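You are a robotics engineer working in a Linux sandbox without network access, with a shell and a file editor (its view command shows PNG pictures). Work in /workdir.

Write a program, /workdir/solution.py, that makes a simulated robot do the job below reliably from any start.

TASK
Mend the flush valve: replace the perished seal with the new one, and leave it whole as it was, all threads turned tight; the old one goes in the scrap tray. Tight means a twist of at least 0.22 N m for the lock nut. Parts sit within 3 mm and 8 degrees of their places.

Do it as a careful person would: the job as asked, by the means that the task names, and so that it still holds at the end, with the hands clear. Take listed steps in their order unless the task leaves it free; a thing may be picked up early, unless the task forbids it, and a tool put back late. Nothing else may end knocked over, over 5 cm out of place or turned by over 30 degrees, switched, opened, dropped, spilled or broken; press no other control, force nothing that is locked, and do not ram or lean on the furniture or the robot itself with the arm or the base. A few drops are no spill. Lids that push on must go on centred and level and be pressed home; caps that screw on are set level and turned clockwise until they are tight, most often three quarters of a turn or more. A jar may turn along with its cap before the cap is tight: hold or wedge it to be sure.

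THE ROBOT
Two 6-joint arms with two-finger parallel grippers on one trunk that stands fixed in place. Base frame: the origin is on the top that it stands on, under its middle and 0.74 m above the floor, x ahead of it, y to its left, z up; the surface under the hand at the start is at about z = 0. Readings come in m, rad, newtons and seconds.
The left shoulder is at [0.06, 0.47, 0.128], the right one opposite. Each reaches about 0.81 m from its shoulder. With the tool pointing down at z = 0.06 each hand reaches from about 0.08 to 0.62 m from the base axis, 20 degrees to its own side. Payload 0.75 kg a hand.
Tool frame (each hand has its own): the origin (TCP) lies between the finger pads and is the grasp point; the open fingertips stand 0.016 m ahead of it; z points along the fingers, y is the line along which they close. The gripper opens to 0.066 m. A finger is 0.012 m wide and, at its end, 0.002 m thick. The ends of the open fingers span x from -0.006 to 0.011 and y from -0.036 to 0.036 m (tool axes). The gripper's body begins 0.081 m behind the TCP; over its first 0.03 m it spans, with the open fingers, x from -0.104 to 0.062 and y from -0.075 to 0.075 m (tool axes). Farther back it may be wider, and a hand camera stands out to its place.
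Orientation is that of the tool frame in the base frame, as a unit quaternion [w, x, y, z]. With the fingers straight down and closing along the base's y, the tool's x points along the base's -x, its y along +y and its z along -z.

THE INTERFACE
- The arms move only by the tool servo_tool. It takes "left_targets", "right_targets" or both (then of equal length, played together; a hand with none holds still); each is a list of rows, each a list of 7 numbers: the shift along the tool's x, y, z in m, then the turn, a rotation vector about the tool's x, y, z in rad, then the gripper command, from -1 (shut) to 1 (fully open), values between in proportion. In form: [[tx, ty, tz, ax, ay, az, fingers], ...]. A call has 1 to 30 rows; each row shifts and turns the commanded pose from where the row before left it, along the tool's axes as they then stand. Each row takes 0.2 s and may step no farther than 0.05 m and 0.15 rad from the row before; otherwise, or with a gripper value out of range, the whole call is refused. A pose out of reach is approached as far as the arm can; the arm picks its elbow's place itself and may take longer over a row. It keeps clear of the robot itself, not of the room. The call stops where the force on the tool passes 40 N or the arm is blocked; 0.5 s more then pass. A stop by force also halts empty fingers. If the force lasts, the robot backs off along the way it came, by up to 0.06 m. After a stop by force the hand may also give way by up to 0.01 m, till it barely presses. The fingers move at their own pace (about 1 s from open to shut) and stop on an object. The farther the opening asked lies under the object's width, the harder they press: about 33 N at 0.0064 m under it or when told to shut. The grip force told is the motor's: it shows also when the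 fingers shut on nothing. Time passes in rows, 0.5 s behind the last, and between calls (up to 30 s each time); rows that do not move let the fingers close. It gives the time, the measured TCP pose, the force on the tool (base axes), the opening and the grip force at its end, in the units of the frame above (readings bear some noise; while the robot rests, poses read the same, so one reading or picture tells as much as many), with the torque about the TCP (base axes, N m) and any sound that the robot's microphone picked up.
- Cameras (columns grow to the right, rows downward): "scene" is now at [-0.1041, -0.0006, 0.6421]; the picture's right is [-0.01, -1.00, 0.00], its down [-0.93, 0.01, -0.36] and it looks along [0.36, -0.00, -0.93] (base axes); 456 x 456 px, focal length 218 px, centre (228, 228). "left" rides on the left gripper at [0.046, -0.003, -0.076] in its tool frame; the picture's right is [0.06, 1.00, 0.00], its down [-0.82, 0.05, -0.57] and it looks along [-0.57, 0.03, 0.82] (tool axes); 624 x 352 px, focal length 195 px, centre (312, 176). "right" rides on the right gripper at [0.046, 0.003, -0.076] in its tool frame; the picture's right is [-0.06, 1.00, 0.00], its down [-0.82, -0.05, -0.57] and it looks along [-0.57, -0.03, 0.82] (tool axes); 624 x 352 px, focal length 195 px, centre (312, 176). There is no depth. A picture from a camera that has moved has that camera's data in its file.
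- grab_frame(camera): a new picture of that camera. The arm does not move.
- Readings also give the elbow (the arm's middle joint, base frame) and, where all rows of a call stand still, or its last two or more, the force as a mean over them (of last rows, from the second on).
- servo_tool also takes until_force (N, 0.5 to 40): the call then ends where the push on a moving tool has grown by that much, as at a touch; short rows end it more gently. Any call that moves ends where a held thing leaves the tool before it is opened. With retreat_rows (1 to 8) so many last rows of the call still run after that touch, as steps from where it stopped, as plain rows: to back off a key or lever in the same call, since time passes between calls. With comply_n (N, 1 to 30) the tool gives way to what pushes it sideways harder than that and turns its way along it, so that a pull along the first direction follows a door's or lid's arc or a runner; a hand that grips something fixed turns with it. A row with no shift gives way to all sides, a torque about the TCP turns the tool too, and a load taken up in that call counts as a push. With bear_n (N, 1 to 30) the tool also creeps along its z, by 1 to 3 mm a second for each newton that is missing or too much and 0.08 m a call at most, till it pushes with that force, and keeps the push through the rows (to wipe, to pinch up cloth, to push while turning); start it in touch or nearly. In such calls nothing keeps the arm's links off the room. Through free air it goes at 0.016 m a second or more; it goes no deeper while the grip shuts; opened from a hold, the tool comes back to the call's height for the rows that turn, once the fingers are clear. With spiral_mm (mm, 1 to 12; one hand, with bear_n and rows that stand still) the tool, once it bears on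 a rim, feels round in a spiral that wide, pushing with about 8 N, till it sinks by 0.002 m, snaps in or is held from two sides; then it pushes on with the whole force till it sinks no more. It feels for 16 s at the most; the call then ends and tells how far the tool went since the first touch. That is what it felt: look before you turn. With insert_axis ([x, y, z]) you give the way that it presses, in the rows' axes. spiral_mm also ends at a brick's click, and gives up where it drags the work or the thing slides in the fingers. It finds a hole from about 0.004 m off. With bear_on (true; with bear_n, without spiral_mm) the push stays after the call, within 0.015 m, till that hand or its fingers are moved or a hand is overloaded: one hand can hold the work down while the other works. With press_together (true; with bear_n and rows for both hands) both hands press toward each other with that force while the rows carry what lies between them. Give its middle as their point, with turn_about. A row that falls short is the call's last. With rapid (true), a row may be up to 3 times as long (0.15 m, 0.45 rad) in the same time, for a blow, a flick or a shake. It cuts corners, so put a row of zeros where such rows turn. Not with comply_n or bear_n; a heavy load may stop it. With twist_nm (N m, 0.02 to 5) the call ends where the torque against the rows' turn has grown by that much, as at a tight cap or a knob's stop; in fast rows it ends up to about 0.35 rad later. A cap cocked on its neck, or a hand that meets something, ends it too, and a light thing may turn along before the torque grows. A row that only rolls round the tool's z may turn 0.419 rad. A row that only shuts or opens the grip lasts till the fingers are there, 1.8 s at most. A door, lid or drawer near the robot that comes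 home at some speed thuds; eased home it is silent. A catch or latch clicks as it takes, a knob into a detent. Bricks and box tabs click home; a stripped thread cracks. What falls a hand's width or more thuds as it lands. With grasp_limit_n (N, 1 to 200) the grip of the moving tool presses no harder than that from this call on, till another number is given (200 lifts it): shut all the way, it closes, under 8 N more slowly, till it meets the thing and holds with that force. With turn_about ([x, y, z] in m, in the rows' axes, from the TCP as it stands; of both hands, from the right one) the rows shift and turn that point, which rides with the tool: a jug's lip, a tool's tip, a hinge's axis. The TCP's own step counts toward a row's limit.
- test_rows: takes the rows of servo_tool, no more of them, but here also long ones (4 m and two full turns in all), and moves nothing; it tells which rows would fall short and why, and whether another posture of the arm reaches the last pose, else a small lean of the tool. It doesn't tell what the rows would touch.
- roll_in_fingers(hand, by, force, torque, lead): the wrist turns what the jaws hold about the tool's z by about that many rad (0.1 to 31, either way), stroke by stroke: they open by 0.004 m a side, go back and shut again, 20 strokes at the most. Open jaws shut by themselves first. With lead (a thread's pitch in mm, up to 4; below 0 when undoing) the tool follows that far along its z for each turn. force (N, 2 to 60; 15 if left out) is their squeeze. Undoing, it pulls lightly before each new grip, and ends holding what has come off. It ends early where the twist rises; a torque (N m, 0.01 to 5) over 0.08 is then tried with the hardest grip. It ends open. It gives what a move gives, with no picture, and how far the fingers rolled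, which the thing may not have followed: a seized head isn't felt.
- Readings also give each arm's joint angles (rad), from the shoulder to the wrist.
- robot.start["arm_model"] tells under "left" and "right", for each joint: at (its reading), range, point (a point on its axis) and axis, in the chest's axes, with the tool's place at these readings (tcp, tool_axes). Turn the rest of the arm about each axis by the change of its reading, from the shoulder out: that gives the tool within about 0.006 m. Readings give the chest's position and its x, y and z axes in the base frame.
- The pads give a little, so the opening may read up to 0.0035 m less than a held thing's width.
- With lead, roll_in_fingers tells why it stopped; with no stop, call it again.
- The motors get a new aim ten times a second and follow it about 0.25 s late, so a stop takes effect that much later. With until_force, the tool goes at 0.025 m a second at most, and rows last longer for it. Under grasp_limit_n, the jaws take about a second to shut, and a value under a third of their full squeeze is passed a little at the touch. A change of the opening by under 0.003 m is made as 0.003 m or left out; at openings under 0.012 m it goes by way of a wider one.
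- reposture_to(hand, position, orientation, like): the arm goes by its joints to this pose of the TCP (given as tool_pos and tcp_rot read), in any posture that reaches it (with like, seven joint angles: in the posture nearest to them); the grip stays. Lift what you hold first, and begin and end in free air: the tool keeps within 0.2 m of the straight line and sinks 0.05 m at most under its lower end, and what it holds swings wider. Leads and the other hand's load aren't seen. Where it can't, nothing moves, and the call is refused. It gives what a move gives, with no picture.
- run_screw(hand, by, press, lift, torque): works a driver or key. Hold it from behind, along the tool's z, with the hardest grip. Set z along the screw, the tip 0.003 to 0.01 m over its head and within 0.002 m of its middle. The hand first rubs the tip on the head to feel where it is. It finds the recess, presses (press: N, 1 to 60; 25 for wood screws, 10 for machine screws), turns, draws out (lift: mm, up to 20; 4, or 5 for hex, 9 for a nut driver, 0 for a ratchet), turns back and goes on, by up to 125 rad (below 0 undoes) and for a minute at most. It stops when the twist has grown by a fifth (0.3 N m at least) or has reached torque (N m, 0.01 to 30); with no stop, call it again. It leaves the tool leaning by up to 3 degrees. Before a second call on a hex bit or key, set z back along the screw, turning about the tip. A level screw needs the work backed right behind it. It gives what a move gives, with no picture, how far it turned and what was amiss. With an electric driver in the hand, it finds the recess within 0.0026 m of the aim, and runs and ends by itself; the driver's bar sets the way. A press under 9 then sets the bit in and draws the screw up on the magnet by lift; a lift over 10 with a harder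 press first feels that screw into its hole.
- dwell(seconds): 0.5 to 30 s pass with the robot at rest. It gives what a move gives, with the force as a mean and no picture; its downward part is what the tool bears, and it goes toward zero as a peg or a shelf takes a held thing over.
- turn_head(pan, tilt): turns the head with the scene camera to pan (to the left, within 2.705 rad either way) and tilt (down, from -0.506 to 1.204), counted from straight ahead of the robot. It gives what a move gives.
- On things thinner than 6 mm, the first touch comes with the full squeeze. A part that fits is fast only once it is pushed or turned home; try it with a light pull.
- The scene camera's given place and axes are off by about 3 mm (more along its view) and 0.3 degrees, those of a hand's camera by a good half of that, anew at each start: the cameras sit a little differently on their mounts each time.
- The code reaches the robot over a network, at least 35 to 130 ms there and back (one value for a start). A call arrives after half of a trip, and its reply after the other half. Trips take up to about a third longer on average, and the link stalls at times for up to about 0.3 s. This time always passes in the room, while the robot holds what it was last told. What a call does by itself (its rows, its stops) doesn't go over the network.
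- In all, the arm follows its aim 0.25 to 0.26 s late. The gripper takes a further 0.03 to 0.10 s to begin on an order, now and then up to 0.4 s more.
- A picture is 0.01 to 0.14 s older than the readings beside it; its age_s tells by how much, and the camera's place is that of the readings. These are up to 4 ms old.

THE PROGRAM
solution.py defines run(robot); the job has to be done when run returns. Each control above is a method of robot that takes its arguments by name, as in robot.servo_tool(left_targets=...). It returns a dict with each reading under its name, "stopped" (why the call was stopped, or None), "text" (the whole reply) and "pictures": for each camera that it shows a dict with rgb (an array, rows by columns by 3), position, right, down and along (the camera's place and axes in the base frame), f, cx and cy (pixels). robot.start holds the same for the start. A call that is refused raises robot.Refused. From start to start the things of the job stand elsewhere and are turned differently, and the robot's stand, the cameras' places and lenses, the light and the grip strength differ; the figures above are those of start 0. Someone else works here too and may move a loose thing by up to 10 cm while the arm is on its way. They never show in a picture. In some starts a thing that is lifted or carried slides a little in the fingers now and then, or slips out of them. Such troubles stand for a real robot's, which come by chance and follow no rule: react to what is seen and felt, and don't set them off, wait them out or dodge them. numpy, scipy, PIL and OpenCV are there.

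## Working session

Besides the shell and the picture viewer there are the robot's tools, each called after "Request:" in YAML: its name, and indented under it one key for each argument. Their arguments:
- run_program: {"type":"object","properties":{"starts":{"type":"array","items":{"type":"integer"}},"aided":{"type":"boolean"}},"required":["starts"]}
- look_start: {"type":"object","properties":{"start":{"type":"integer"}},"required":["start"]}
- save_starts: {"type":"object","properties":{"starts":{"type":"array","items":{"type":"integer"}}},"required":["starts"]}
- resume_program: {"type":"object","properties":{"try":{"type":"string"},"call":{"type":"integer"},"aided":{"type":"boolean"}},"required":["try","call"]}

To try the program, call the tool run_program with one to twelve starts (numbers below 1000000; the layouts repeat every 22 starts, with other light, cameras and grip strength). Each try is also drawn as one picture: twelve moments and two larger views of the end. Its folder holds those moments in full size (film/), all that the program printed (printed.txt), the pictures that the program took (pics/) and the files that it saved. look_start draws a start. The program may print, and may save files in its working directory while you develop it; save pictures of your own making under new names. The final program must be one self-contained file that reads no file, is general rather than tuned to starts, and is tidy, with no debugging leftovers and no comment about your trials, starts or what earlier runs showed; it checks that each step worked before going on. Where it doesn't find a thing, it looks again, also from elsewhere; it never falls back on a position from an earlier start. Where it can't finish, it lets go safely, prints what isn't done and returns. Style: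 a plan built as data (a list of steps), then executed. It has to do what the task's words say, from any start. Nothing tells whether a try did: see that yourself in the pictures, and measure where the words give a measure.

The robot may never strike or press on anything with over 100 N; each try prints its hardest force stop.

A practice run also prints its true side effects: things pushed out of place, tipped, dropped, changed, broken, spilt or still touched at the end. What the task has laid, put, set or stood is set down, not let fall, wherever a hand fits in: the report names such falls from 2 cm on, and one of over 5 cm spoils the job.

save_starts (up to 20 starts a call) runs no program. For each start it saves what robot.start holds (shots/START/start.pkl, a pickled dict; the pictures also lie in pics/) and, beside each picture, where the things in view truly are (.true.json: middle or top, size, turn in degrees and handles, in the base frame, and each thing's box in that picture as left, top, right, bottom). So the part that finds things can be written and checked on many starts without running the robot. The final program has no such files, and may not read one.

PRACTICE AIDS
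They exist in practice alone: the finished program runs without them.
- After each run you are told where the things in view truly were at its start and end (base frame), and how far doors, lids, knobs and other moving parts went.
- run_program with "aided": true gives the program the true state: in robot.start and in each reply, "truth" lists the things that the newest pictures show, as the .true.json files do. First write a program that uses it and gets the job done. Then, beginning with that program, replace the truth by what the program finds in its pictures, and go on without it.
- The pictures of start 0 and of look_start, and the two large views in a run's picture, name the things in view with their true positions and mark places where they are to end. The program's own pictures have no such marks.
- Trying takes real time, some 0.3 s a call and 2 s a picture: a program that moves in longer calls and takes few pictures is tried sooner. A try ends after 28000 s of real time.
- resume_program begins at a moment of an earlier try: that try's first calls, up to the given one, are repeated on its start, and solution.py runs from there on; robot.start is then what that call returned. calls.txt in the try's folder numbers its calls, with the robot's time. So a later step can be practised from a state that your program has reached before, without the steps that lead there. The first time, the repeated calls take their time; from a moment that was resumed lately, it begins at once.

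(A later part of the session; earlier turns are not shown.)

View /workdir/runs/012_start12/film.png

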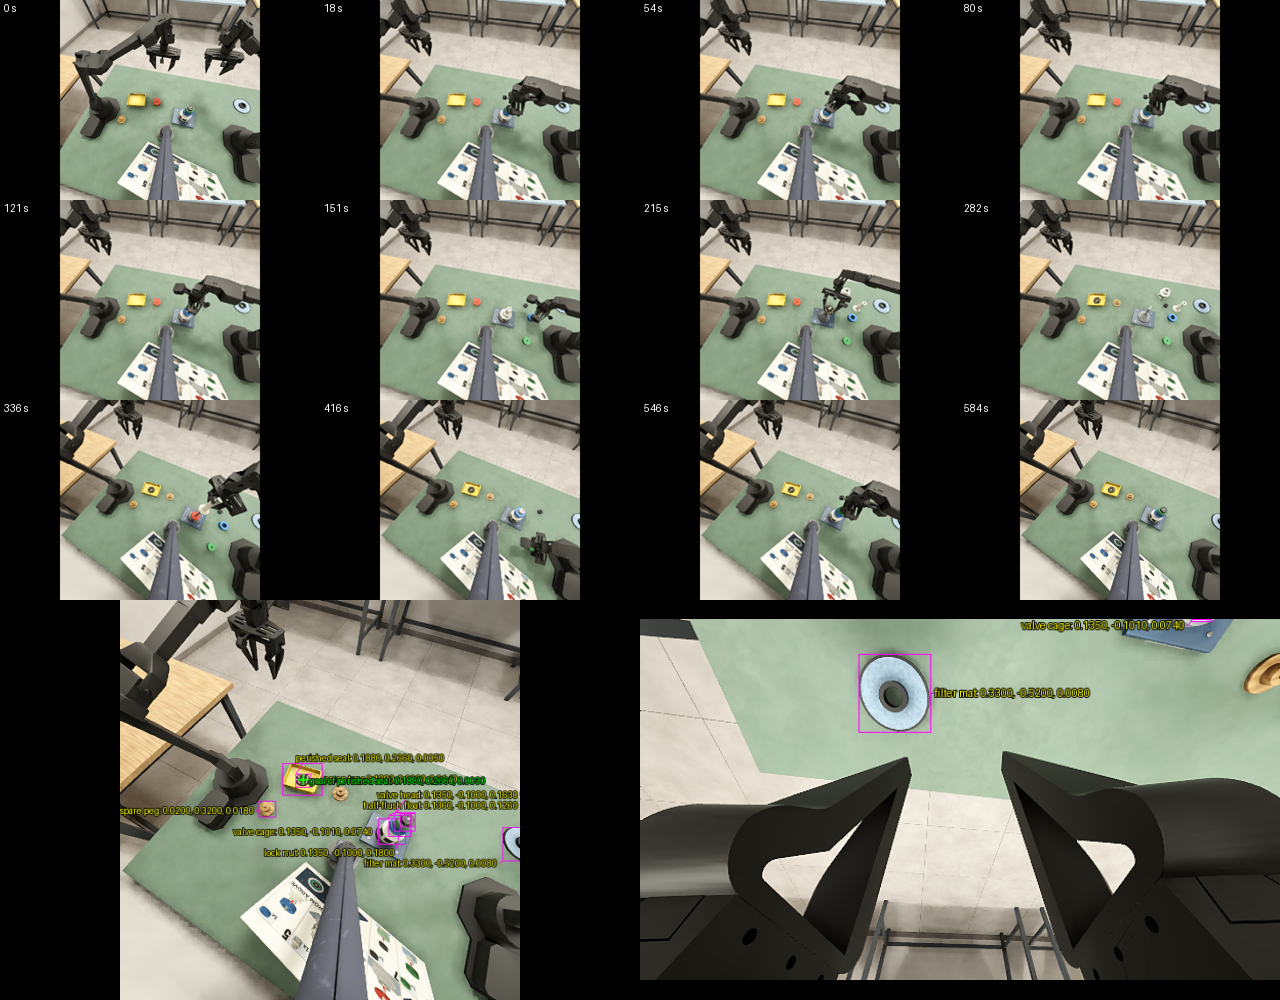

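```bash
cd /workdir; sed -n '/STEP 7 /,/STEP 16 /p' runs/012_start12/printed.txt | cut -c1-165 | sed 's/ -1s\]/]/'
```

```text
[148] STEP 7 pass_over old seal real 869 offsets [-8.   0.1 15.   3.2 15.6 -9.8] flex [ 0.   0.4 -2.8  0.7  8.5  0. ] mount [ 0.3 -0.1 -0.5 -0.1  0.1  0.2]
[149 202s]   move [ 142.  -101.7  230. ] miss [ 2.7  2.8 -4.1] F [-2.7 -7.2 -2.8] 
[150]   sight stand True ov0.98 sh0.59 su4 n551 moved [-0.4  0.1 -0.8] [134.  -98.9   0.1] y-1 t0.3 T(135 -100 0 y90 t0)
[151 202s]   move [ 141.6 -100.5  212.6] miss [ 0.4 -0.3 -2.4] F [4.5 7.2 1. ] 
[152]   sight stand True ov0.99 sh0.64 su3 n548 moved [ 0.2 -0.2 -0.3] [134.  -99.1   0.1] y-1 t0.3 T(135 -100 0 y90 t0)
[153 204s]   move [ 141.4 -100.6  142.6] miss [ 0.2  0.2 -1. ] F [0.  1.1 2.6] 
[154]   sight stand True ov0.96 sh0.57 su0 n496 moved [-0.1 -0.2 -0. ] [134.  -99.2   0.1] y-1 t0.3 T(135 -100 0 y90 t0)
[155 205s]   move [ 141.6 -100.7   82.6] miss [ 1.5 -0.3  1. ] F [1.  2.1 2.8] 
[156]   sight stand True ov0.96 sh0.61 su3 n367 moved [ 0.4 -0.2  0.5] [134.2 -99.2   0.1] y-1 t0.2 T(135 -100 0 y90 t0)
[157 206s]   move [ 142.1 -100.8   62.6] miss [-1.4 -0.5  0.2] F [1.2 0.2 2.8] 
[158]   sight stand True ov0.95 sh0.59 su4 n328 moved [-0.5 -0.   0.1] [134.1 -99.1   0.1] y-1 t0.3 T(135 -100 0 y90 t0)
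[160 208s]   settle 2 calls [-1.  -0.5  0.1] -> [-0.1 -0.1 -1.3] lean [ 5.6 -3.2 -5.6]
[161 209s]   take old seal w 0.0555 gf 32.8 F [-0.2  0.  -0.2] T [ 2. -7. -7.]
[162 211s]   move [ 142.3 -100.9   80.2] miss [ 0.1 -0.1 -2.1] F [-0.1 -0.5 -4.8] foot 73.0
[163]   load old seal ov0.65 sh0.35 su0 n89 grip [ 2.6 -0.   9.1] [38.   0.5] [134.5 -99.4  73. ] y-1 t0.5 T(134 -100 73 y90 t0)
[163]   sight stand True ov1.00 sh0.70 su1 n178 moved [ 0.5 -0.2 -0.2] [134.5 -99.3   0.1] y-1 t0.3 T(135 -100 0 y90 t0)
[164 213s]   move [ 142.9 -101.3  115.1] miss [-0.5 -0.1 -1. ] F [ 0.3 -0.1 -4.6] foot 109.0
[165]   load old seal ov0.73 sh0.44 su0 n88 grip [ 2.5 -0.3  9.5] [37.8  0.4] [134.3 -99.9 108.7] y-1 t0.6 T(134 -101 108 y90 t0)
[165]   sight stand True ov0.95 sh0.67 su1 n147 moved [0.  0.2 0.2] [134.6 -99.3   0.1] y-1 t0.3 T(135 -100 0 y90 t0)
[166 215s]   move [ 143.3 -101.2  155.5] miss [-0.6  0.2  1.6] F [-1.1  0.5 -5.5] foot 151.7
[167]   load old seal ov0.84 sh0.53 su0 n88 grip [ 2.4 -0.2  9.6] [37.6  0.4] [134.6 -99.5 151.6] y-1 t0.5 T(135 -100 150 y90 t1)
[167]   sight stand True ov1.00 sh0.70 su2 n121 moved [ 0.   0.3 -0.2] [134.6 -99.2   0.1] y-1 t0.3 T(135 -100 0 y90 t0)
[168 217s]   move [ 143.5 -101.2  205.7] miss [ 0.1 -0.9 -2.4] F [-0.3  0.7 -4.2] foot 197.7
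[169]   load old seal ov0.96 sh0.62 su5 n89 grip [ 1.9 -0.2  9.9] [35.7  0.5] [ 135.7 -100.7  197.1] y-1 t3.3 T(135 -101 197 y91 t0)
[169]   sight stand True ov1.00 sh0.69 su1 n111 moved [-0.2  0.  -0.4] [134.5 -99.2   0.1] y-1 t0.3 T(135 -100 0 y90 t0)
[170 221s]   move [305.   -3.4  26.6] miss [-2.1 -1.  -0.9] F [-6.3 -6.1  2. ] foot 19.1
[171]   load old seal ov0.94 sh0.48 su0 n88 grip [ 2.4 -0.2  9.6] [37.5  0.5] [295.8  -0.9  19.7] y-16 t1.9 T(295 0 18 y75 t3)
[172 222s]   move [305.3  -3.5  16.1] miss [2.6 2.5 2.5] F [-7.7 -9.3  0.8] foot 12.8
[173 223s]   move* [305.3  -3.5  10.6] miss [2.2 1.7 2.6] F [4.1 3.7 5.2] foot 7.5
[175 226s]   move [307.1  -2.2  48.3] miss [-1.2 -0.6 -2.7] F [-0.7 -1.4 -4.5] 
[176]   sight old seal True ov1.00 sh0.60 su2 n105 moved [-0.7 -1.4 -0.3] [299.6   0.5  -0. ] y-16 t0.1 T(299 1 0 y76 t0)
[176] STEP 8 scrap old seal real 983 offsets [-8.2  1.9 11.8  3.7 16.8 14.3] flex [ 0.   0.2 -2.5 -2.5  9.5 -0. ] mount [ 0.3 -0.1 -0.3  0.1  0.   0.2]
[177 232s]   move [ 300.1 -423.1  320. ] miss [-4.6 -1.6  1.6] F [4.5 2.3 5.1] 
[178 238s]   move [301.9  -3.9  60. ] miss [-5.5 -9.6 -1.4] F [-1.9  4.1  1.2] 
[179]   sight old seal True ov1.00 sh0.67 su4 n105 moved [-3.1  0.5 -0.8] [298.    1.7  -0. ] y-16 t0.1 T(299 1 0 y76 t0)
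[180 239s]   move [300.3  -2.8  40. ] miss [ 1.1  2.3 -5.3] F [  5.6 -11.2  -1.6] 
[181]   sight old seal True ov1.00 sh0.60 su6 n105 moved [ 0.5  1.  -0.1] [296.9   2.6  -0. ] y-16 t0.1 T(299 1 0 y76 t0)
[182 240s]   move [299.1  -1.9  15. ] miss [-0.1 -0.9  4. ] F [-0.2 -0.7  3.3] 
[183 240s]   move* [299.   -2.8  17.5] miss [-0.7 -0.3  0.9] F [ 0.  -0.8  2.5] 
[184 242s]   take old seal w 0.0549 gf 32.3 F [ 1.7 -4.8  5.2] T [ 26. -12.   7.]
[185 243s]   move [298.2  -3.2  48.4] miss [-1.4  1.8 -3.9] F [ 1.1 -0.9 -5. ] foot 26.1
[186 247s]   move [190.3 263.3  98.4] miss [ 1.1 -1.8  4.2] F [ 3.3 -5.2  0.7] foot 84.2
[187]   load old seal ov0.93 sh0.92 su1 n92 grip [ 6.  -0.1 19.6] [1.  0.1] [185.7 260.   83.1] y57 t1.9 T(188 259 80 y149 t2)
[187]   sight tray True ov1.00 sh0.98 su2 n56 moved [0.7 3.9 1.2] [185.2 266.6   0. ] y-83 t0.0 T(188 266 0 y100 t0)
[188 248s]   move [191.5 267.5  42.6] miss [-2.  -2.   1.7] F [-1.3 -0.3  3. ] foot 24.7
[189]   load old seal ov1.00 sh0.93 su3 n92 grip [ 6.  -0.1 20. ] [1.8 0.1] [183.2 264.4  24.5] y55 t0.9 T(185 263 24 y146 t2)
[190 250s]   move [191.8 267.6  26.8] miss [ 0.7  0.1 -0. ] F [-0.2 -1.4  2.5] foot 7.0
[191 250s]   move* [191.8 267.6  21.3] miss [1.1 0.4 0.9] F [ 2.1 -0.2  8.9] foot 2.4
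[193 253s]   move [192.2 267.1  57.2] miss [ 0.6  0.6 -1.7] F [ 0.1  0.6 -4.8] 
[194]   sight old seal True ov1.00 sh1.00 su2 n105 moved [-1.1  0.3 -0.5] [185.3 267.1   2.9] y54 t0.1 T(188 266 3 y145 t0)
[195 258s]   move [300.1 422.9 320. ] miss [-0.8  2.9 -2.2] F [-4.4  0.9 -5.5] 
[195 258s] STEP 9 fit new seal real 1085 offsets [-2.5  3.1 10.6  3.4 16.9 14.6] flex [ 0.   0.1 -2.5 -3.6  9.7 -0. ] mount [ 0.3 -0.1 -0.2  0.1  0.1  0.2]
[196 264s]   move [221.8 111.5  51.2] miss [-6.3  1.8 -7.4] F [ -7.3 -15.9  -0.2] 
[197]   sight new seal False ov0.20 sh0.17 su3 n105 moved [0. 0. 0.] [215.2 115.3   0. ] y0 t0.0 T(205 111 24 y126 t0)
[197]   search new seal True [202.7 111.9  24.3] y-2 t0.0 T(205 111 24 y126 t0)
[198 266s]   move [209.4 108.3  75.5] miss [-1.7 -2.7 -7.6] F [ 8.6 16.1 -1.4] 
[199]   sight new seal True ov0.89 sh0.82 su1 n105 moved [-0.6 -0.2  1.1] [202.1 111.7  24.3] y-2 t0.0 T(205 111 24 y126 t0)
[200 266s]   move [208.8 108.1  55.5] miss [0.8 0.6 2.5] F [-3.9 -6.6  1.1] 
[201]   sight new seal True ov0.89 sh0.82 su5 n105 moved [ 0.3  0.1 -0.1] [202.4 111.9  24.3] y-2 t0.1 T(205 111 24 y126 t0)
[202 268s]   move [209.1 108.3  30.5] miss [1.  2.1 3.9] F [0.7 2.8 2.9] 
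[203]   sight new seal True ov0.82 sh0.75 su1 n101 moved [ 0.2 -0.1 -0.2] [202.5 111.9  24.3] y-3 t0.1 T(205 111 24 y126 t0)
[204 268s]   move [209.2 108.2  30.5] miss [-0.6 -0.9 -0.8] F [ -5.7 -13.5   1.1] 
[206 270s]   move [209.2 108.2  30.5] miss [0.7 0.7 4.8] F [-3.5 -8.2 -1.9] 
[207 271s]   move [209.2 108.2  30.5] miss [ 0.2 -0.2 -1.7] F [3.  5.4 0.9] 
[208 272s]   move [209.2 108.2  30.5] miss [-0.4 -1.2 -0.4] F [-1.8 -4.8 -0.9] 
[208 272s]   settle 5 calls [0.8 2.1 4.1] -> [-0.4 -1.2 -0.4] lean [-6.5  0.8  2.6]
[209 272s]   take new seal w 0.0564 gf 29.8 F [-0.4 -3.1  0. ] T [ -6. -10.   6.]
[210 274s]   move [208.5 107.2  60.4] miss [-0.8 -1.6 -9. ] F [ 0.4  0.4 -4.5] foot 45.4
[211 278s]   move [ 185.  -108.8  206.1] miss [-3.9 -0.7  3.6] F [5.  7.2 0.7] foot 203.6
[212]   load new seal ov1.00 sh0.99 su5 n88 grip [ 1.3 -0.2  9.4] [36.  -0.5] [ 173.9 -108.2  203.5] y15 t3.3 T(176 -110 203 y144 t1)
[212]   sight stand False ov0.00 sh0.00 su5 n0 moved [0. 0. 0.] [132.6 -98.1   0. ] y-1 t0.3 T(135 -100 0 y90 t0)
[212]   search stand False  T(135 -100 0 y90 t0)
[213 282s]   move [ 300.1 -423.1  320. ] miss [-5.1 -1.  -4.3] F [-0.6  0.9 -3.1] foot 306.3
[214]   search stand False  
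[216]   search stand False  
[218]   search stand False  
[219 288s]   move [ 300. -350.  260.] miss [-0.1  3.6  1.9] F [-5.  -3.1 -4.9] foot 253.3
[220]   load new seal ov1.00 sh1.00 su8 n88 grip [ 0.9 -0.2  9.9] [35.5 -0.3] [ 296.7 -348.4  252.7] y55 t21.6 T(298 -349 238 y180 t25)
[220]   search stand False  T(135 -100 0 y90 t0)
[221 291s]   move [ 150. -270.  260.] miss [ 0.1  2.4 -0.6] F [ 0.  -0.3  1.7] foot 250.2
[222]   load new seal ov1.00 sh1.00 su0 n89 grip [ 1.  -0.1  9.9] [35.3 -0.3] [ 148.8 -271.3  250.3] y94 t20.5 T(150 -274 235 y-141 t24)
[222]   search stand True [133.5 -95.2   0. ] y-1 t0.0 T(135 -100 0 y90 t0)
[223 296s]   move [ 184.4 -104.9  207.2] miss [ 5.5 -0.   1.7] F [-5.9 -6.  -2.9] foot 201.6
[224]   load new seal ov1.00 sh0.98 su0 n89 grip [ 1.1 -0.1  9.7] [35.7 -0.2] [ 183.3 -103.8  201.9] y15 t1.2 T(185 -105 200 y143 t4)
[224]   sight stand True ov0.92 sh0.37 su4 n75 moved [ 0.8 -3.2  0.3] [134.2 -98.4   0. ] y-1 t0.1 T(135 -100 0 y90 t0)
[225 298s]   move [141.2 -99.8 206.9] miss [ 0.  -0.4 -0.3] F [4.6 6.5 1.2] foot 199.7
[226 298s]   move [141.2 -99.7 198.9] miss [-0.   0.3  1.3] F [0.8 1.1 3.9] foot 193.4
[226 298s]   settle 0 calls [-0.   0.4  1.3] -> [-0.   0.4  1.3] lean [0. 0. 0.]
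[227 300s]   move* [141.2 -99.8 188.9] miss [-0.9 -0.6 -0.7] F [0.4 1.  2.7] foot 181.4
[228 302s]   move* [141.2 -99.7 153.2] miss [-0.6  0.7  0.4] F [-1.1 -0.3  4.4] foot 146.8
[229 304s]   move* [141.2 -99.6 118.6] miss [-0.6  0.8 -0.8] F [-0.9  0.   3.8] foot 111.0
[230 306s]   move* [141.2 -99.6  82.8] miss [-0.8  0.3  0.7] F [-0.5  1.3  3.6] foot 76.7
[231 308s]   move* [141.1 -99.6  61.1] miss [-0.8 -0.8  1.6] F [-0.3  1.5  5.6] foot 55.9
[233 310s]   move [ 140.5 -100.1   82.6] miss [-0.3 -0.6 -2.9] F [-0.7 -0.2 -4.4] 
[234]   sight stand True ov0.96 sh0.72 su2 n375 moved [-1.6 -0.1 -0.3] [132.9 -98.5  -0. ] y-1 t0.1 T(135 -100 0 y90 t0)
[234]   gauge new seal True ov0.64 sh0.57 su13 n105 z 55.9 -> 56.2 T(136 -100 56 y144 t0)
[235 312s]   move [ 140.5 -100.7  233. ] miss [ 2.5 -0.5 -1.1] F [-0.7  0.1 -4.4] 
[235 312s] STEP 10 fit tube real 1285 offsets [-2.3  2.3  9.5  3.1 16.8 16.1] flex [ 0.   0.3 -2.3 -3.6 10.3 -0. ] mount [ 0.3 -0.1 -0.2  0.   0.   0.2]
[236 316s]   move [ 258.4 -332.9  133.9] miss [-4.5 -0.3 -0.2] F [0.4 1.7 3. ] 
[237]   sight tube True ov0.95 sh0.65 su2 n161 moved [-0.6 -0.1 -0.8] [ 258.3 -332.8   -0.2] y-43 t0.1 T(261 -334 0 y47 t0)
[238 317s]   move [ 258.3 -332.8  113.8] miss [-1.5  0.  -0.8] F [ 0.9 -0.2  3.1] 
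[239]   sight tube True ov0.96 sh0.60 su2 n160 moved [ 0.4 -0.2 -0.2] [ 258.5 -332.9   -0.2] y-43 t0.1 T(261 -334 0 y47 t0)
[240 318s]   move [ 258.5 -332.9   88.8] miss [1.  0.7 0.8] F [1.  1.1 2.7] 
[241]   sight tube True ov0.91 sh0.61 su0 n161 moved [-0.   0.   0.2] [ 258.5 -332.9   -0.2] y-43 t0.1 T(261 -334 0 y47 t0)
[243 320s]   move [ 258.5 -332.9   88.8] miss [1.4 0.9 2.7] F [6.9 2.2 0.2] 
[244 320s]   move [ 258.5 -332.9   88.8] miss [ 0.2 -0.  -0.5] F [-0.1 -0.2  1.2] 
[244 320s]   settle 3 calls [1.  0.7 0.6] -> [ 0.2 -0.  -0.5] lean [-6.7 -0.5  4.8]
[245 322s]   take tube w 0.0254 gf 27.6 F [2.1 2.3 3. ] T [ 4. 10. -2.]
[246 323s]   move [ 257.9 -332.   117.6] miss [-0.3  0.3  0.6] F [-0.2  0.3 -5.5] foot 30.4
[247 328s]   move [ 166.6 -128.7  287.7] miss [-0.5  4.3 -3.1] F [-0.8 -5.4 -5.2] foot 196.9
[248]   load tube ov0.94 sh0.56 su1 n129 grip [-0.7 -0.3 88.3] [0.2 0. ] [ 166.7 -125.8  196.4] y-120 t0.7 T(168 -126 196 y-29 t1)
[248]   sight stand True ov0.95 sh0.70 su1 n418 moved [-0.6 -0.1  0.1] [132.7 -98.4   0. ] y-0 t0.2 T(135 -100 0 y90 t0)
[249 330s]   move [133.  -98.2 288.3] miss [ 2.   0.4 -0.5] F [-1.  -7.7 -6. ] foot 199.5
[250 330s]   move [132.8 -97.8 280.3] miss [ 0.6  1.5 -1.1] F [2.5 8.8 3.6] foot 190.9
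[251 331s]   move [132.7 -97.9 280.3] miss [ 0.1 -0.8 -1.2] F [1.9 9.2 4.3] foot 190.8
[253 333s]   move [132.7 -97.9 280.3] miss [ 0.4 -1.5 -1.2] F [-0.9 -7.6 -5.2] foot 190.8
[254 334s]   move [132.7 -97.9 280.3] miss [-0.  -1.5  1. ] F [-1.5 -8.4 -5.9] foot 193.0
[255 334s]   move [132.7 -97.9 280.3] miss [ 0.5  0.9 -0.4] F [0.3 0.6 0.8] foot 191.6
[255 334s]   settle 5 calls [ 0.6  1.6 -1.1] -> [ 0.6  1.5 -0.4] lean [ 6.9 -1.2  0. ]
[256 336s]   move* [132.6 -98.5 270.3] miss [0.1 0.  1.2] F [2.6 8.3 3.5] foot 183.2
[257 338s] STOPPED stopped in row 8 (right hand): the force on the tool changed by as much as was asked; the commanded pose now lies on the row's line, as far along 
[257 338s]   move* [132.2 -99.  236.5] miss [-2.6 -3.8 19.4] F [-1.  -6.  -4.5] foot 167.7
[258 340s]   move* [ 131.6 -101.5  249.9] miss [0.4 1.3 0.2] F [0.3 7.1 2.8] foot 161.8
[259 342s]   move* [132.  -99.9 215.1] miss [ 0.  -0.  -0.8] F [0.9 6.9 2.5] foot 126.0
[260 344s]   move* [131.9 -99.9 179.3] miss [ 0.6  0.3 -0.6] F [1.  3.9 4.3] foot 90.4
[261 346s]   move* [131.7 -99.8 147.1] miss [1.6 0.4 2.4] F [1.4 3.9 2.8] foot 61.2
[263 349s]   move [132.5 -99.1 168.7] miss [-0.7 -2.6 -3.1] F [-1.5  0.7 -4.8] 
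[264]   sight stand True ov0.87 sh0.46 su1 n536 moved [-0.1  0.1  0.6] [132.7 -98.3   0.1] y-1 t0.2 T(135 -100 0 y90 t0)
[264]   gauge tube True ov0.86 sh0.48 su4 n162 z 61.2 -> 59.4 T(136 -100 61 y-29 t0)
[265 350s]   move [ 131.8 -101.8  233. ] miss [ 0.2  0.9 -0.8] F [-0.9  0.9 -4. ] 
[265 350s] STEP 11 fit cage real 1430 offsets [-2.2  2.9  9.5  2.2 17.3 15.9] flex [ 0.   0.3 -2.5 -5.9 10.1 -0. ] mount [ 0.4 -0.1 -0.2 -0.2 -0.2  0.2]
[266 354s]   move [ 349.3 -229.3  127.9] miss [-2.4 -1.5  2.2] F [-4.3 -2.9 -0.3] 
[267]   sight cage True ov0.86 sh0.71 su0 n187 moved [ 0.1  0.1 -0.2] [ 349.3 -229.3   -0.1] y-39 t0.0 T(352 -229 0 y51 t0)
[268 355s]   move [ 349.3 -229.3  107.9] miss [ 0.3  0.8 -1.1] F [0.4 0.8 3.8] 
[269]   sight cage True ov0.88 sh0.69 su2 n184 moved [-0.3 -0.  -0.4] [ 349.2 -229.3   -0.1] y-39 t0.0 T(352 -229 0 y51 t0)
[270 357s]   move [ 349.2 -229.3   82.9] miss [-0.   0.4  0.7] F [0.5 0.6 3. ] 
[271]   sight cage True ov0.94 sh0.69 su1 n178 moved [-0.1  0.1 -0.3] [ 349.1 -229.3   -0.2] y-39 t0.0 T(352 -229 0 y51 t0)
[271]   settle 0 calls [0.  0.3 1. ] -> [0.  0.3 1. ] lean [ 0.8 -3.  -2.7]
[272 358s]   take cage w 0.0459 gf 32.5 F [ 1.6 -0.4  6.7] T [ 7. 22.  5.]
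[273 360s]   move [ 349.5 -228.7  113.8] miss [-0.8 -0.7 -2.2] F [-0.5  0.5 -5.8] foot 27.6
[274 364s]   move [190.5 -79.2 284.1] miss [ 2.8  2.5 -0.8] F [-2.1 -9.  -5.9] foot 199.2
[275]   load cage ov0.93 sh0.52 su1 n149 grip [ 0.4  0.  84.1] [ 0.  -0.3] [193.3 -76.9 199.2] y-61 t0.2 T(195 -77 199 y30 t0)
[275]   sight stand True ov0.95 sh0.60 su7 n367 moved [0.9 0.1 0.1] [133.  -98.3   0.1] y-1 t0.2 T(135 -100 0 y90 t0)
[276 365s]   move [134.1 -98.  284.2] miss [-0.2  1.9 -1.2] F [2.9 9.5 4.2] foot 198.9
[277 368s]   move [133.6 -98.5 202.2] miss [-0.4 -2.   1.1] F [1.  7.5 1.2] foot 119.2
[278 368s]   move [133.6 -98.5 202.2] miss [-0.2 -0.4  1.5] F [-0.8 -7.8 -4.1] foot 119.6
[278 368s]   settle 1 calls [-0.5 -2.1  1.1] -> [-0.1 -0.   1.5] lean [ 3.9 -0.8  0. ]
[279 370s]   move* [133.5 -98.8 192.2] miss [-0.8  0.2  0.9] F [0.4 1.6 3.7] foot 109.0
[280 372s]   move* [133.4 -98.9 158.2] miss [-0.8 -0.8 -0. ] F [-0.9  1.1  2.2] foot 74.0
[281 374s]   move* [133.2 -99.  123.2] miss [-0.7 -0.9  0.4] F [-1.4  1.1  1.9] foot 39.6
[282 375s]   move* [133.2 -98.9 116.2] miss [-0.6 -0.3  2.3] F [-1.2  0.9  8.1] foot 34.4
[284 378s]   move [132.3 -99.2 138.4] miss [ 1.3  0.4 -1.6] F [-1.1  0.1 -4.2] 
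[285]   sight stand True ov0.88 sh0.55 su2 n508 moved [-0.3 -0.5  0.3] [132.8 -98.7   0.1] y-1 t0.2 T(135 -100 0 y90 t0)
[285]   gauge cage True ov0.70 sh0.50 su0 n182 z 34.4 -> 34.2 T(135 -101 34 y30 t0)
[286 379s]   move [133.7 -98.6 233. ] miss [ 0.5 -1.4  1.3] F [-1.4 -0.3 -2.9] 
[286 379s] STEP 12 fit float real 1553 offsets [-2.4  3.1  8.6  2.3 17.3 16.7] flex [ 0.   0.3 -2.3 -5.5  9.7 -0. ] mount [ 0.4 -0.1 -0.2 -0.2 -0.3  0.2]
[287 383s]   move [ 174.4 -294.2   66. ] miss [-1.2  0.3  2.8] F [ 2.4  5.5 -0.1] 
[288]   sight float True ov0.98 sh0.67 su0 n125 moved [0.1 0.5 0.2] [ 174.4 -294.     0.1] y-22 t0.1 T(178 -295 0 y68 t0)
[289 384s]   move [ 174.4 -294.    46.1] miss [-0.5 -0.3  1.4] F [-1.1  2.1  3.8] 
[290]   sight float True ov0.99 sh0.69 su0 n125 moved [-0.1 -0.1  0.1] [ 174.4 -294.     0.1] y-22 t0.0 T(178 -295 0 y68 t0)
[291 385s]   move [ 174.4 -294.    21.1] miss [-1.2 -1.1  0.4] F [-0.4  1.   2.7] 
[292]   sight float True ov0.99 sh0.67 su1 n121 moved [-0.1 -0.1 -0.3] [ 174.4 -294.1    0.1] y-22 t0.1 T(178 -295 0 y68 t0)
[293 386s]   move [ 174.4 -294.1   21.1] miss [1.2 1.6 0. ] F [-3.5 -3.9 -0.1] 
[294 387s]   move [ 174.4 -294.1   21.1] miss [0.3 0.3 0.4] F [ 1.9  4.6 -2. ] 
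[294 387s]   settle 2 calls [-1.1 -1.   0.6] -> [0.3 0.3 0.4] lean [ 3.4 -2.5  2.9]
[295 389s]   take float w 0.0536 gf 32.5 F [ 2.   4.8 -0.3] T [ -2. -11.   2.]
[296 390s]   move [ 174.6 -293.7   51.5] miss [ 0.6 -0.1 -2.1] F [ 0.   0.1 -4.4] foot 28.0
[297 394s]   move [142.4 -54.4 221.6] miss [ 3.1  1.6 -0.3] F [-0.2 -1.7  0.7] foot 199.8
[298]   load float ov0.99 sh0.60 su1 n105 grip [-0.  -0.2 21.8] [ 0.7 -0.1] [145.7 -52.8 199.5] y-1 t0.9 T(147 -54 199 y90 t0)
[298]   sight stand True ov0.82 sh0.52 su1 n361 moved [-0.2 -0.2  0.4] [132.7 -98.9   0.2] y-1 t0.2 T(135 -100 0 y90 t0)
[299 396s]   move [133.2 -98.8 221.9] miss [ 1.8  4.6 -5.2] F [2.6 8.  2.6] foot 195.0
[300 397s]   move [133.7 -98.8 186.9] miss [-0.8 -1.8  0.3] F [2.3 7.3 2.2] foot 165.4
[301 398s]   move [133.8 -98.7 186.9] miss [-0.6 -0.7  1.4] F [-0.9 -7.9 -3. ] foot 166.5
[304 400s]   settle 4 calls [-0.8 -1.9  0.3] -> [ 0.  -0.1  1.2] lean [ 3.5 -2.7  2.2]
[305 401s]   move* [133.7 -98.8 176.9] miss [ 0.3  1.1 -1.3] F [-0.2  1.8  2.8] foot 153.8
[306 404s]   move* [133.5 -98.7 140.7] miss [-0.4 -0.7 -0.3] F [-0.2  1.3  2.5] foot 118.7
[307 404s]   move* [133.5 -98.7 133.9] miss [-0.6 -0.   2.5] F [-0.4  1.   6.3] foot 114.6
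[309 407s]   move [133.  -98.3 156.4] miss [ 0.3 -0.5 -0.4] F [ 0.5  0.  -4.5] 
[310]   sight stand True ov0.86 sh0.52 su2 n469 moved [0.  0.9 0.6] [132.7 -98.3   0.2] y-0 t0.2 T(135 -100 0 y90 t0)
[310]   gauge float True ov0.74 sh0.49 su4 n126 z 114.6 -> 114.0 T(136 -100 114 y90 t0)
[311 408s]   move [133.3 -99.1 233. ] miss [0.7 1.7 1.9] F [ 0.6 -1.2 -4.7] 
[311 408s] STEP 13 fit head real 1664 offsets [-2.3  2.5  7.4  2.4 16.8 16.4] flex [ 0.   0.3 -1.8 -5.5  9.5 -0. ] mount [ 0.4 -0.1 -0.2 -0.2 -0.2  0.2]
[312 412s]   move [  12.3 -257.5   65.1] miss [ 4.2 -6.6  1.8] F [0.3 6.  0.6] 
[313]   sight head True ov0.81 sh0.49 su1 n101 moved [0.  0.4 0.3] [  12.3 -257.3    0.1] y24 t0.0 T(16 -259 0 y115 t0)
[314 413s]   move [  12.3 -257.3   45.1] miss [-0.6 -1.3 -0.5] F [1.  0.9 2.3] 
[315]   sight head True ov0.77 sh0.40 su3 n101 moved [ 0.3 -0.4  0.1] [  12.4 -257.4    0.2] y24 t0.1 T(16 -259 0 y115 t0)
[316 414s]   move [  12.4 -257.4   20.2] miss [ 0.2 -0.2 -0.6] F [-1.6  0.5  2.9] 
[317]   sight head True ov0.89 sh0.47 su4 n101 moved [0.  0.2 0.5] [  12.4 -257.3    0.3] y24 t0.2 T(16 -259 0 y115 t0)
[317]   settle 0 calls [ 0.2 -0.4 -1.1] -> [ 0.2 -0.4 -1.1] lean [ 5.7 -0.2  3.6]
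[318 416s]   take head w 0.0437 gf 33.1 F [-2.3 -0.1  3.3] T [14.  4. -8.]
[319 417s]   move [  12.7 -258.    48.3] miss [0.4 1.6 1.2] F [ 2.  0. -4.] foot 31.5
[320 421s]   move [141.9 -55.2 218.2] miss [ -2.8   8.6 -10.8] F [-2.  -3.8 -0.9] foot 189.4
[321]   load head ov0.94 sh0.42 su0 n79 grip [-0.8 -0.2 18.5] [-0.5 -0.2] [139.4 -46.2 188.9] y-0 t1.3 T(141 -47 188 y91 t1)
[321]   sight stand True ov0.91 sh0.59 su1 n368 moved [-0.1 -0.5  0.4] [132.7 -98.4   0.2] y-0 t0.2 T(135 -100 0 y90 t0)
[322 422s]   move [141.5 -55.6 218.7] miss [ 1.4  3.6 -0.8] F [ 1.2 10.7  3.2] foot 199.5
[323]   load head ov0.90 sh0.42 su0 n80 grip [-0.9 -0.2 18.6] [-0.6 -0.2] [143.4 -50.9 199.4] y-0 t0.1 T(146 -52 199 y91 t1)
[323]   sight stand True ov0.98 sh0.64 su6 n375 moved [-0.4 -0.2  0.2] [132.7 -98.4   0.2] y-0 t0.2 T(135 -100 0 y90 t0)
[324 423s]   move [132.7 -99.8 218.8] miss [-1.5 -0.8  2.3] F [3.4 6.6 2.4] foot 202.6
[325 424s]   move [132.6 -99.9 210.8] miss [-0.9 -1.8 -1. ] F [-1.1  2.3  2.7] foot 191.2
[326 425s]   move [132.6 -99.8 210.8] miss [-0.6 -2.2  0.5] F [-2.2 -7.4 -3.3] foot 192.8
[327 426s]   move [132.6 -99.8 210.8] miss [0.4 0.9 0.9] F [-1.1 -2.1 -0.7] foot 193.1
[329 427s]   settle 4 calls [-0.9 -1.9 -1. ] -> [ 0.2 -0.   0.9] lean [ 4.9 -0.9 -2.1]
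[330 429s]   move* [132.6 -99.9 200.8] miss [-0.1 -1.6 -3.2] F [0.9 3.9 2.6] foot 179.0
[331 430s] STOPPED stopped in row 6 (right hand): the force on the tool changed by as much as was asked; the commanded pose now lies on the row's line, as far along 
[331 430s]   move* [132.5 -99.7 169.8] miss [-0.8 -5.6 22.1] F [-2.  -6.3 -2.1] foot 173.3
[332 432s]   move* [132.5 -99.9 186.1] miss [ 0.6  1.5 -0.7] F [ 0.7 -0.3  3.6] foot 166.8
[333 433s]   move* [132.6 -99.4 169.8] miss [0.1 1.2 1.3] F [0.7 0.7 9.9] foot 152.6
[335 436s]   move [132.3 -98.1 191.1] miss [ 0.2  0.8 -3.9] F [-0.3 -1.5 -4. ] 
[336]   sight stand True ov0.95 sh0.62 su1 n461 moved [ 0.1  0.4 -0.1] [132.7 -98.1   0.2] y-0 t0.2 T(135 -100 0 y90 t0)
[336]   gauge head True ov0.91 sh0.67 su11 n101 z 152.6 -> 152.8 T(135 -99 153 y91 t0)
[337 437s]   move [132.4 -97.4 233. ] miss [ 0.7  1.8 -1.6] F [-0.1 -2.  -4.1] 
[337 437s] STEP 14 fit nut real 1804 offsets [-2.4  1.9  6.6  2.3 16.3 16.3] flex [ 0.   0.3 -1.6 -5.6  9.1 -0. ] mount [ 0.4 -0.1 -0.  -0.2 -0.2  0.2]
[338 441s]   move [ 263.2 -253.    62.9] miss [-4.8  0.2  1. ] F [ 3.6  4.7 -1.2] 
[339]   sight nut True ov1.00 sh0.54 su0 n87 moved [0.2 0.1 0.1] [ 263.3 -252.9   -0.1] y134 t0.0 T(266 -253 0 y32 t0)
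[340 442s]   move [ 263.3 -252.9   42.9] miss [-1.5 -2.   0.4] F [0.9 1.7 2.9] 
[341]   sight nut True ov1.00 sh0.53 su2 n87 moved [-0.4  0.1 -0.2] [ 263.2 -252.9   -0.1] y134 t0.1 T(266 -253 0 y32 t0)
[342 443s]   move [ 263.2 -252.9   17.9] miss [ 0.5  0.4 -0.6] F [ 1.  -0.7  2.4] 
[343]   sight nut True ov1.00 sh0.57 su2 n87 moved [ 0.   0.4 -0.1] [ 263.2 -252.8   -0.1] y134 t0.1 T(266 -253 0 y32 t0)
[343]   settle 0 calls [ 0.5  0.1 -0.6] -> [ 0.5  0.1 -0.6] lean [2.6 1.6 0.2]
[344 445s]   take nut w 0.0298 gf 32.5 F [ 0.5 -1.8  2.4] T [14. -9.  7.]
[345 446s]   move [ 263.2 -253.4   46.5] miss [-0.5 -1.1 -0.4] F [-0.8 -1.4 -4.7] foot 29.6
[346 452s]   move [ 134.7 -143.2  216.8] miss [ 2.7  4.5 -2.9] F [-0.7 -7.7 -3.8] foot 197.3
[347]   load nut ov0.98 sh0.81 su1 n66 grip [-0.3 -0.1 17.8] [0.8 0.1] [ 137.4 -139.   196. ] y-1 t0.9 T(140 -140 196 y-103 t0)
[347]   sight stand True ov0.93 sh0.64 su1 n289 moved [-0.4  0.2  0.1] [132.6 -98.    0.2] y-0 t0.2 T(135 -100 0 y90 t0)
[348 453s]   move [133.1 -98.6 218.1] miss [ 2.4 -0.6 -0.4] F [-0.4 -7.4 -3.2] foot 199.8
[349 454s]   move [133.  -98.5 210.1] miss [-0.6  1.4  0.5] F [0.2 1.6 3. ] foot 192.7
[350 455s]   move [133.  -98.6 210.1] miss [-0.7  0.8 -1.6] F [0.2 6.2 0.1] foot 190.6
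[351 455s]   move [133.  -98.6 210.1] miss [-0.2 -0.9 -0.9] F [ 0.6  2.4 -2.9] foot 191.4
[354 458s]   settle 5 calls [-0.5  1.5  0.5] -> [-0.1 -0.4 -0.9] lean [-4.8  0.9 -1. ]
[355 459s]   move* [133.  -98.4 200.1] miss [-0.   0.2  4.6] F [ 1.2  2.7 11.3] foot 186.8
[356 461s]   move* [134.  -98.7 200.1] miss [ 1.  -0.6  5.8] F [-1.1  2.6 11.5] foot 188.0
[357 462s]   move* [131.5 -97.8 200. ] miss [-0.   0.1  5.5] F [1.5 3.2 9.8] foot 187.7
[358 464s]   move* [ 132.6 -100.   200. ] miss [ 0.2 -0.3  2.2] F [-1.2  2.1  2.8] foot 184.4
[358 464s] STEP 15 screw_on nut real 1919 offsets [-2.5  2.2  6.2  2.3 16.4 16.3] flex [ 0.   0.3 -1.5 -5.8  9.  -0. ] mount [ 0.4 -0.1 -0.  -0.2 -0.4  0.2]
[359 465s]   move* [ 132.8 -100.3  199.7] miss [ 0.5  0.6 -0.4] F [1.9 8.  2. ] foot 181.5
[362]   sight stand True ov0.96 sh0.58 su12 n449 moved [ 0.5  0.7 -1.1] [133.  -97.4   0.1] y-1 t0.2 T(135 -100 0 y90 t0)
[362]   gauge nut True ov0.95 sh0.60 su7 n87 z 184.4 -> 182.9 T(135 -100 180 y-102 t0)
[363 470s]   move [133.6 -97.8 201. ] miss [ 0.2 -1.   0.7] F [-2.6 -7.4 -3.3] 
[367 473s]   settle 5 calls [-0.3 -3.  -1. ] -> [-0.2  0.2  1.1] lean [ 3.9 -2.8  5.1]
[368 475s]   take nut w 0.0301 gf 27.0 F [ 0.2 -3.6  0. ] T [8. 0. 3.]
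[369 476s]   move* [133.7 -97.2 200.2] miss [0.  0.2 2.5] F [1.1 2.5 8. ] foot 183.0
[370 479s]   roll 5.797 {'twist_nm': 0.2} got 5.784 F [0.4 0.5 0.6] T [-18.  20.   8.] w 0.0301
[373]   sight stand True ov0.96 sh0.59 su1 n461 moved [-0.2 -0.4 -0.2] [132.8 -97.9   0.1] y-1 t0.2 T(135 -100 0 y90 t0)
[373]   gauge nut True ov0.94 sh0.60 su3 n87 z 181.7 -> 181.0 T(135 -100 179 y-74 t0)
[374 484s]   move [133.4 -98.2 199. ] miss [-0.8  0.2  1.2] F [0.5 1.9 3.1] 
[378 488s]   settle 5 calls [0.3 0.8 2.7] -> [0.8 0.8 1.8] lean [ 5.4 -5.8  4.2]
[379 488s]   take nut w 0.0301 gf 26.3 F [ 0.  -1.5  0.6] T [  5. -10.  -5.]
[380 489s]   move* [133.4 -98.5 198.3] miss [-0.  -0.   1.9] F [0.4 2.6 7.3] foot 180.4
[381 493s]   roll 5.789 {'twist_nm': 0.2} got 5.776 F [0.8 0.4 2.5] T [-10.  28.  12.] w 0.0301
[384]   sight stand True ov0.96 sh0.59 su1 n461 moved [-0.1  0.3  0.4] [132.7 -97.6   0.2] y-1 t0.3 T(135 -100 0 y90 t0)
[384]   gauge nut True ov0.93 sh0.60 su1 n87 z 179.8 -> 179.5 T(135 -100 178 y-45 t0)
[384]   settle 0 calls [-0.  -0.3  1.5] -> [-0.  -0.3  1.5] lean [ 3.8 -2.5 -0. ]
[385 499s]   take nut w 0.0301 gf 26.4 F [0.1 0.1 2.4] T [-8.  6. -8.]
[386 499s]   move* [133.6 -97.7 196.7] miss [-0.  -0.2  1.9] F [0.2 2.1 8.5] foot 179.1
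[387 503s]   roll 5.790 {'twist_nm': 0.2} got 5.777 F [0.2 1.7 2.8] T [-16.  17.   9.] w 0.0301
[390]   sight stand True ov0.97 sh0.60 su0 n459 moved [-0.  -0.2 -0.2] [132.7 -97.8   0.1] y-0 t0.2 T(135 -100 0 y90 t0)
[390]   gauge nut True ov0.95 sh0.60 su4 n87 z 178.4 -> 177.8 T(135 -100 177 y-15 t0)
[393 510s]   move [133.2 -98.1 195.9] miss [0.  1.7 0.6] F [-1.9 -7.1 -3.8] 
[394 511s]   move [133.2 -98.1 195.9] miss [-0.2  0.8 -0.6] F [0.6 8.2 0.8] 
[395 512s]   settle 5 calls [0.5 0.8 1.4] -> [-0.2  0.4 -0.6] lean [-1.7  0.8 -2.3]
[396 513s]   take nut w 0.0301 gf 26.4 F [-0.8 -3.3  0.1] T [14. 14.  3.]
[397 513s]   move* [133.  -98.8 192.9] miss [0.  0.  3.1] F [1.3 4.  7.7] foot 178.6
[398 517s]   roll 5.783 {'twist_nm': 0.2} got 5.777 F [0.7 2.6 3.5] T [-19.  15.  12.] w 0.0301
[401]   sight stand True ov0.96 sh0.59 su0 n457 moved [ 0. -0.  0.] [132.7 -97.8   0.1] y-0 t0.2 T(135 -100 0 y90 t0)
[401]   gauge nut True ov0.98 sh0.58 su0 n88 z 176.7 -> 176.4 T(135 -100 176 y15 t0)
[402 523s]   move [133.  -98.3 194.5] miss [-0.5  0.2  0.2] F [-1.3 -3.8 -3. ] 
[404 524s]   move [133.  -98.3 194.5] miss [ 1.6 -0.8  0.2] F [0.1 5.3 2.6] 
[405 525s]   move [133.  -98.3 194.5] miss [ 0.8 -1.1  0.2] F [-0.1 -2.3 -2.6] 
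[406 526s]   settle 5 calls [-0.2 -1.6 -0.7] -> [1.2 1.1 0.6] lean [ 8.4 -2.8 -4.3]
[407 527s]   take nut w 0.0301 gf 26.8 F [ 0.4 -2.9 -0.9] T [ 6. -6.  1.]
[408 528s]   move* [133.8 -97.6 192.6] miss [0.  0.2 2.4] F [0.8 4.6 8.3] foot 176.4
[409 533s]   roll 5.780 {'twist_nm': 0.2} got 5.772 F [ 0.7 -0.1  0.5] T [-10.  -9.  11.] w 0.0301
[412]   sight stand True ov0.97 sh0.62 su3 n485 moved [ 0.4 -0.2  0.4] [133.1 -98.    0.3] y-1 t0.3 T(135 -100 0 y90 t0)
[412]   gauge nut True ov0.99 sh0.59 su0 n87 z 175.3 -> 175.1 T(135 -100 175 y45 t0)
[415 540s]   move [133.4 -98.6 193.4] miss [-0.6  0.1  0.6] F [-1.4 -6.6 -3.7] 
[416 540s]   settle 4 calls [-0.5  0.5  0.2] -> [-0.2  0.   0.6] lean [ 1.1 -1.  -0.8]
[417 542s]   take nut w 0.0301 gf 26.6 F [-0.6 -1.6  0.2] T [13.  5.  3.]
[418 542s]   move* [133.4 -98.6 191.1] miss [-0.  -0.1  2.3] F [1.5 5.  7.7] foot 175.2
[419 546s]   roll 5.778 {'twist_nm': 0.2} got 5.767 F [1.5 2.5 6.2] T [-18.  11.   8.] w 0.0301
[422]   sight stand True ov0.96 sh0.62 su0 n498 moved [-0.4 -0.  -0. ] [132.6 -98.1   0.3] y-1 t0.3 T(135 -100 0 y90 t0)
[422]   gauge nut True ov0.98 sh0.57 su0 n88 z 174.0 -> 173.7 T(135 -100 174 y75 t0)
[423 552s]   move [133.  -98.7 192. ] miss [ 0.2 -1.  -0.7] F [-0.8 -6.8 -3. ] 
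[427 555s]   settle 5 calls [-0.2 -2.  -2. ] -> [-0.1  0.8  0.5] lean [  5.4   0.3 -14.2]
[428 556s]   take nut w 0.0301 gf 26.2 F [1.6 2.  0.6] T [ 0. 12.  2.]
[429 557s]   move* [133.2 -98.8 190. ] miss [-0.1 -0.3  1.5] F [0.8 3.6 8.4] foot 173.0
[431 565s] STOPPED stopped in row 6 (right hand): the torque grew by the amount asked; the commanded pose is now the measured one
[431 565s]   roll 5.766 {'pace': 0.1, 'twist_nm': 0.15} got 3.465 F [-0.9  2.9  4.5] T [-14.   3. -41.] w 0.0298
[431 565s] STEP 16 tighten nut real 2515 offsets [-2.4  2.   6.4  2.1 16.1 16.6] flex [ 0.   0.3 -1.5 -5.7  8.9 -0. ] mount [ 0.4 -0.1 -0.1 -0.2 -0.1  0.2]
```

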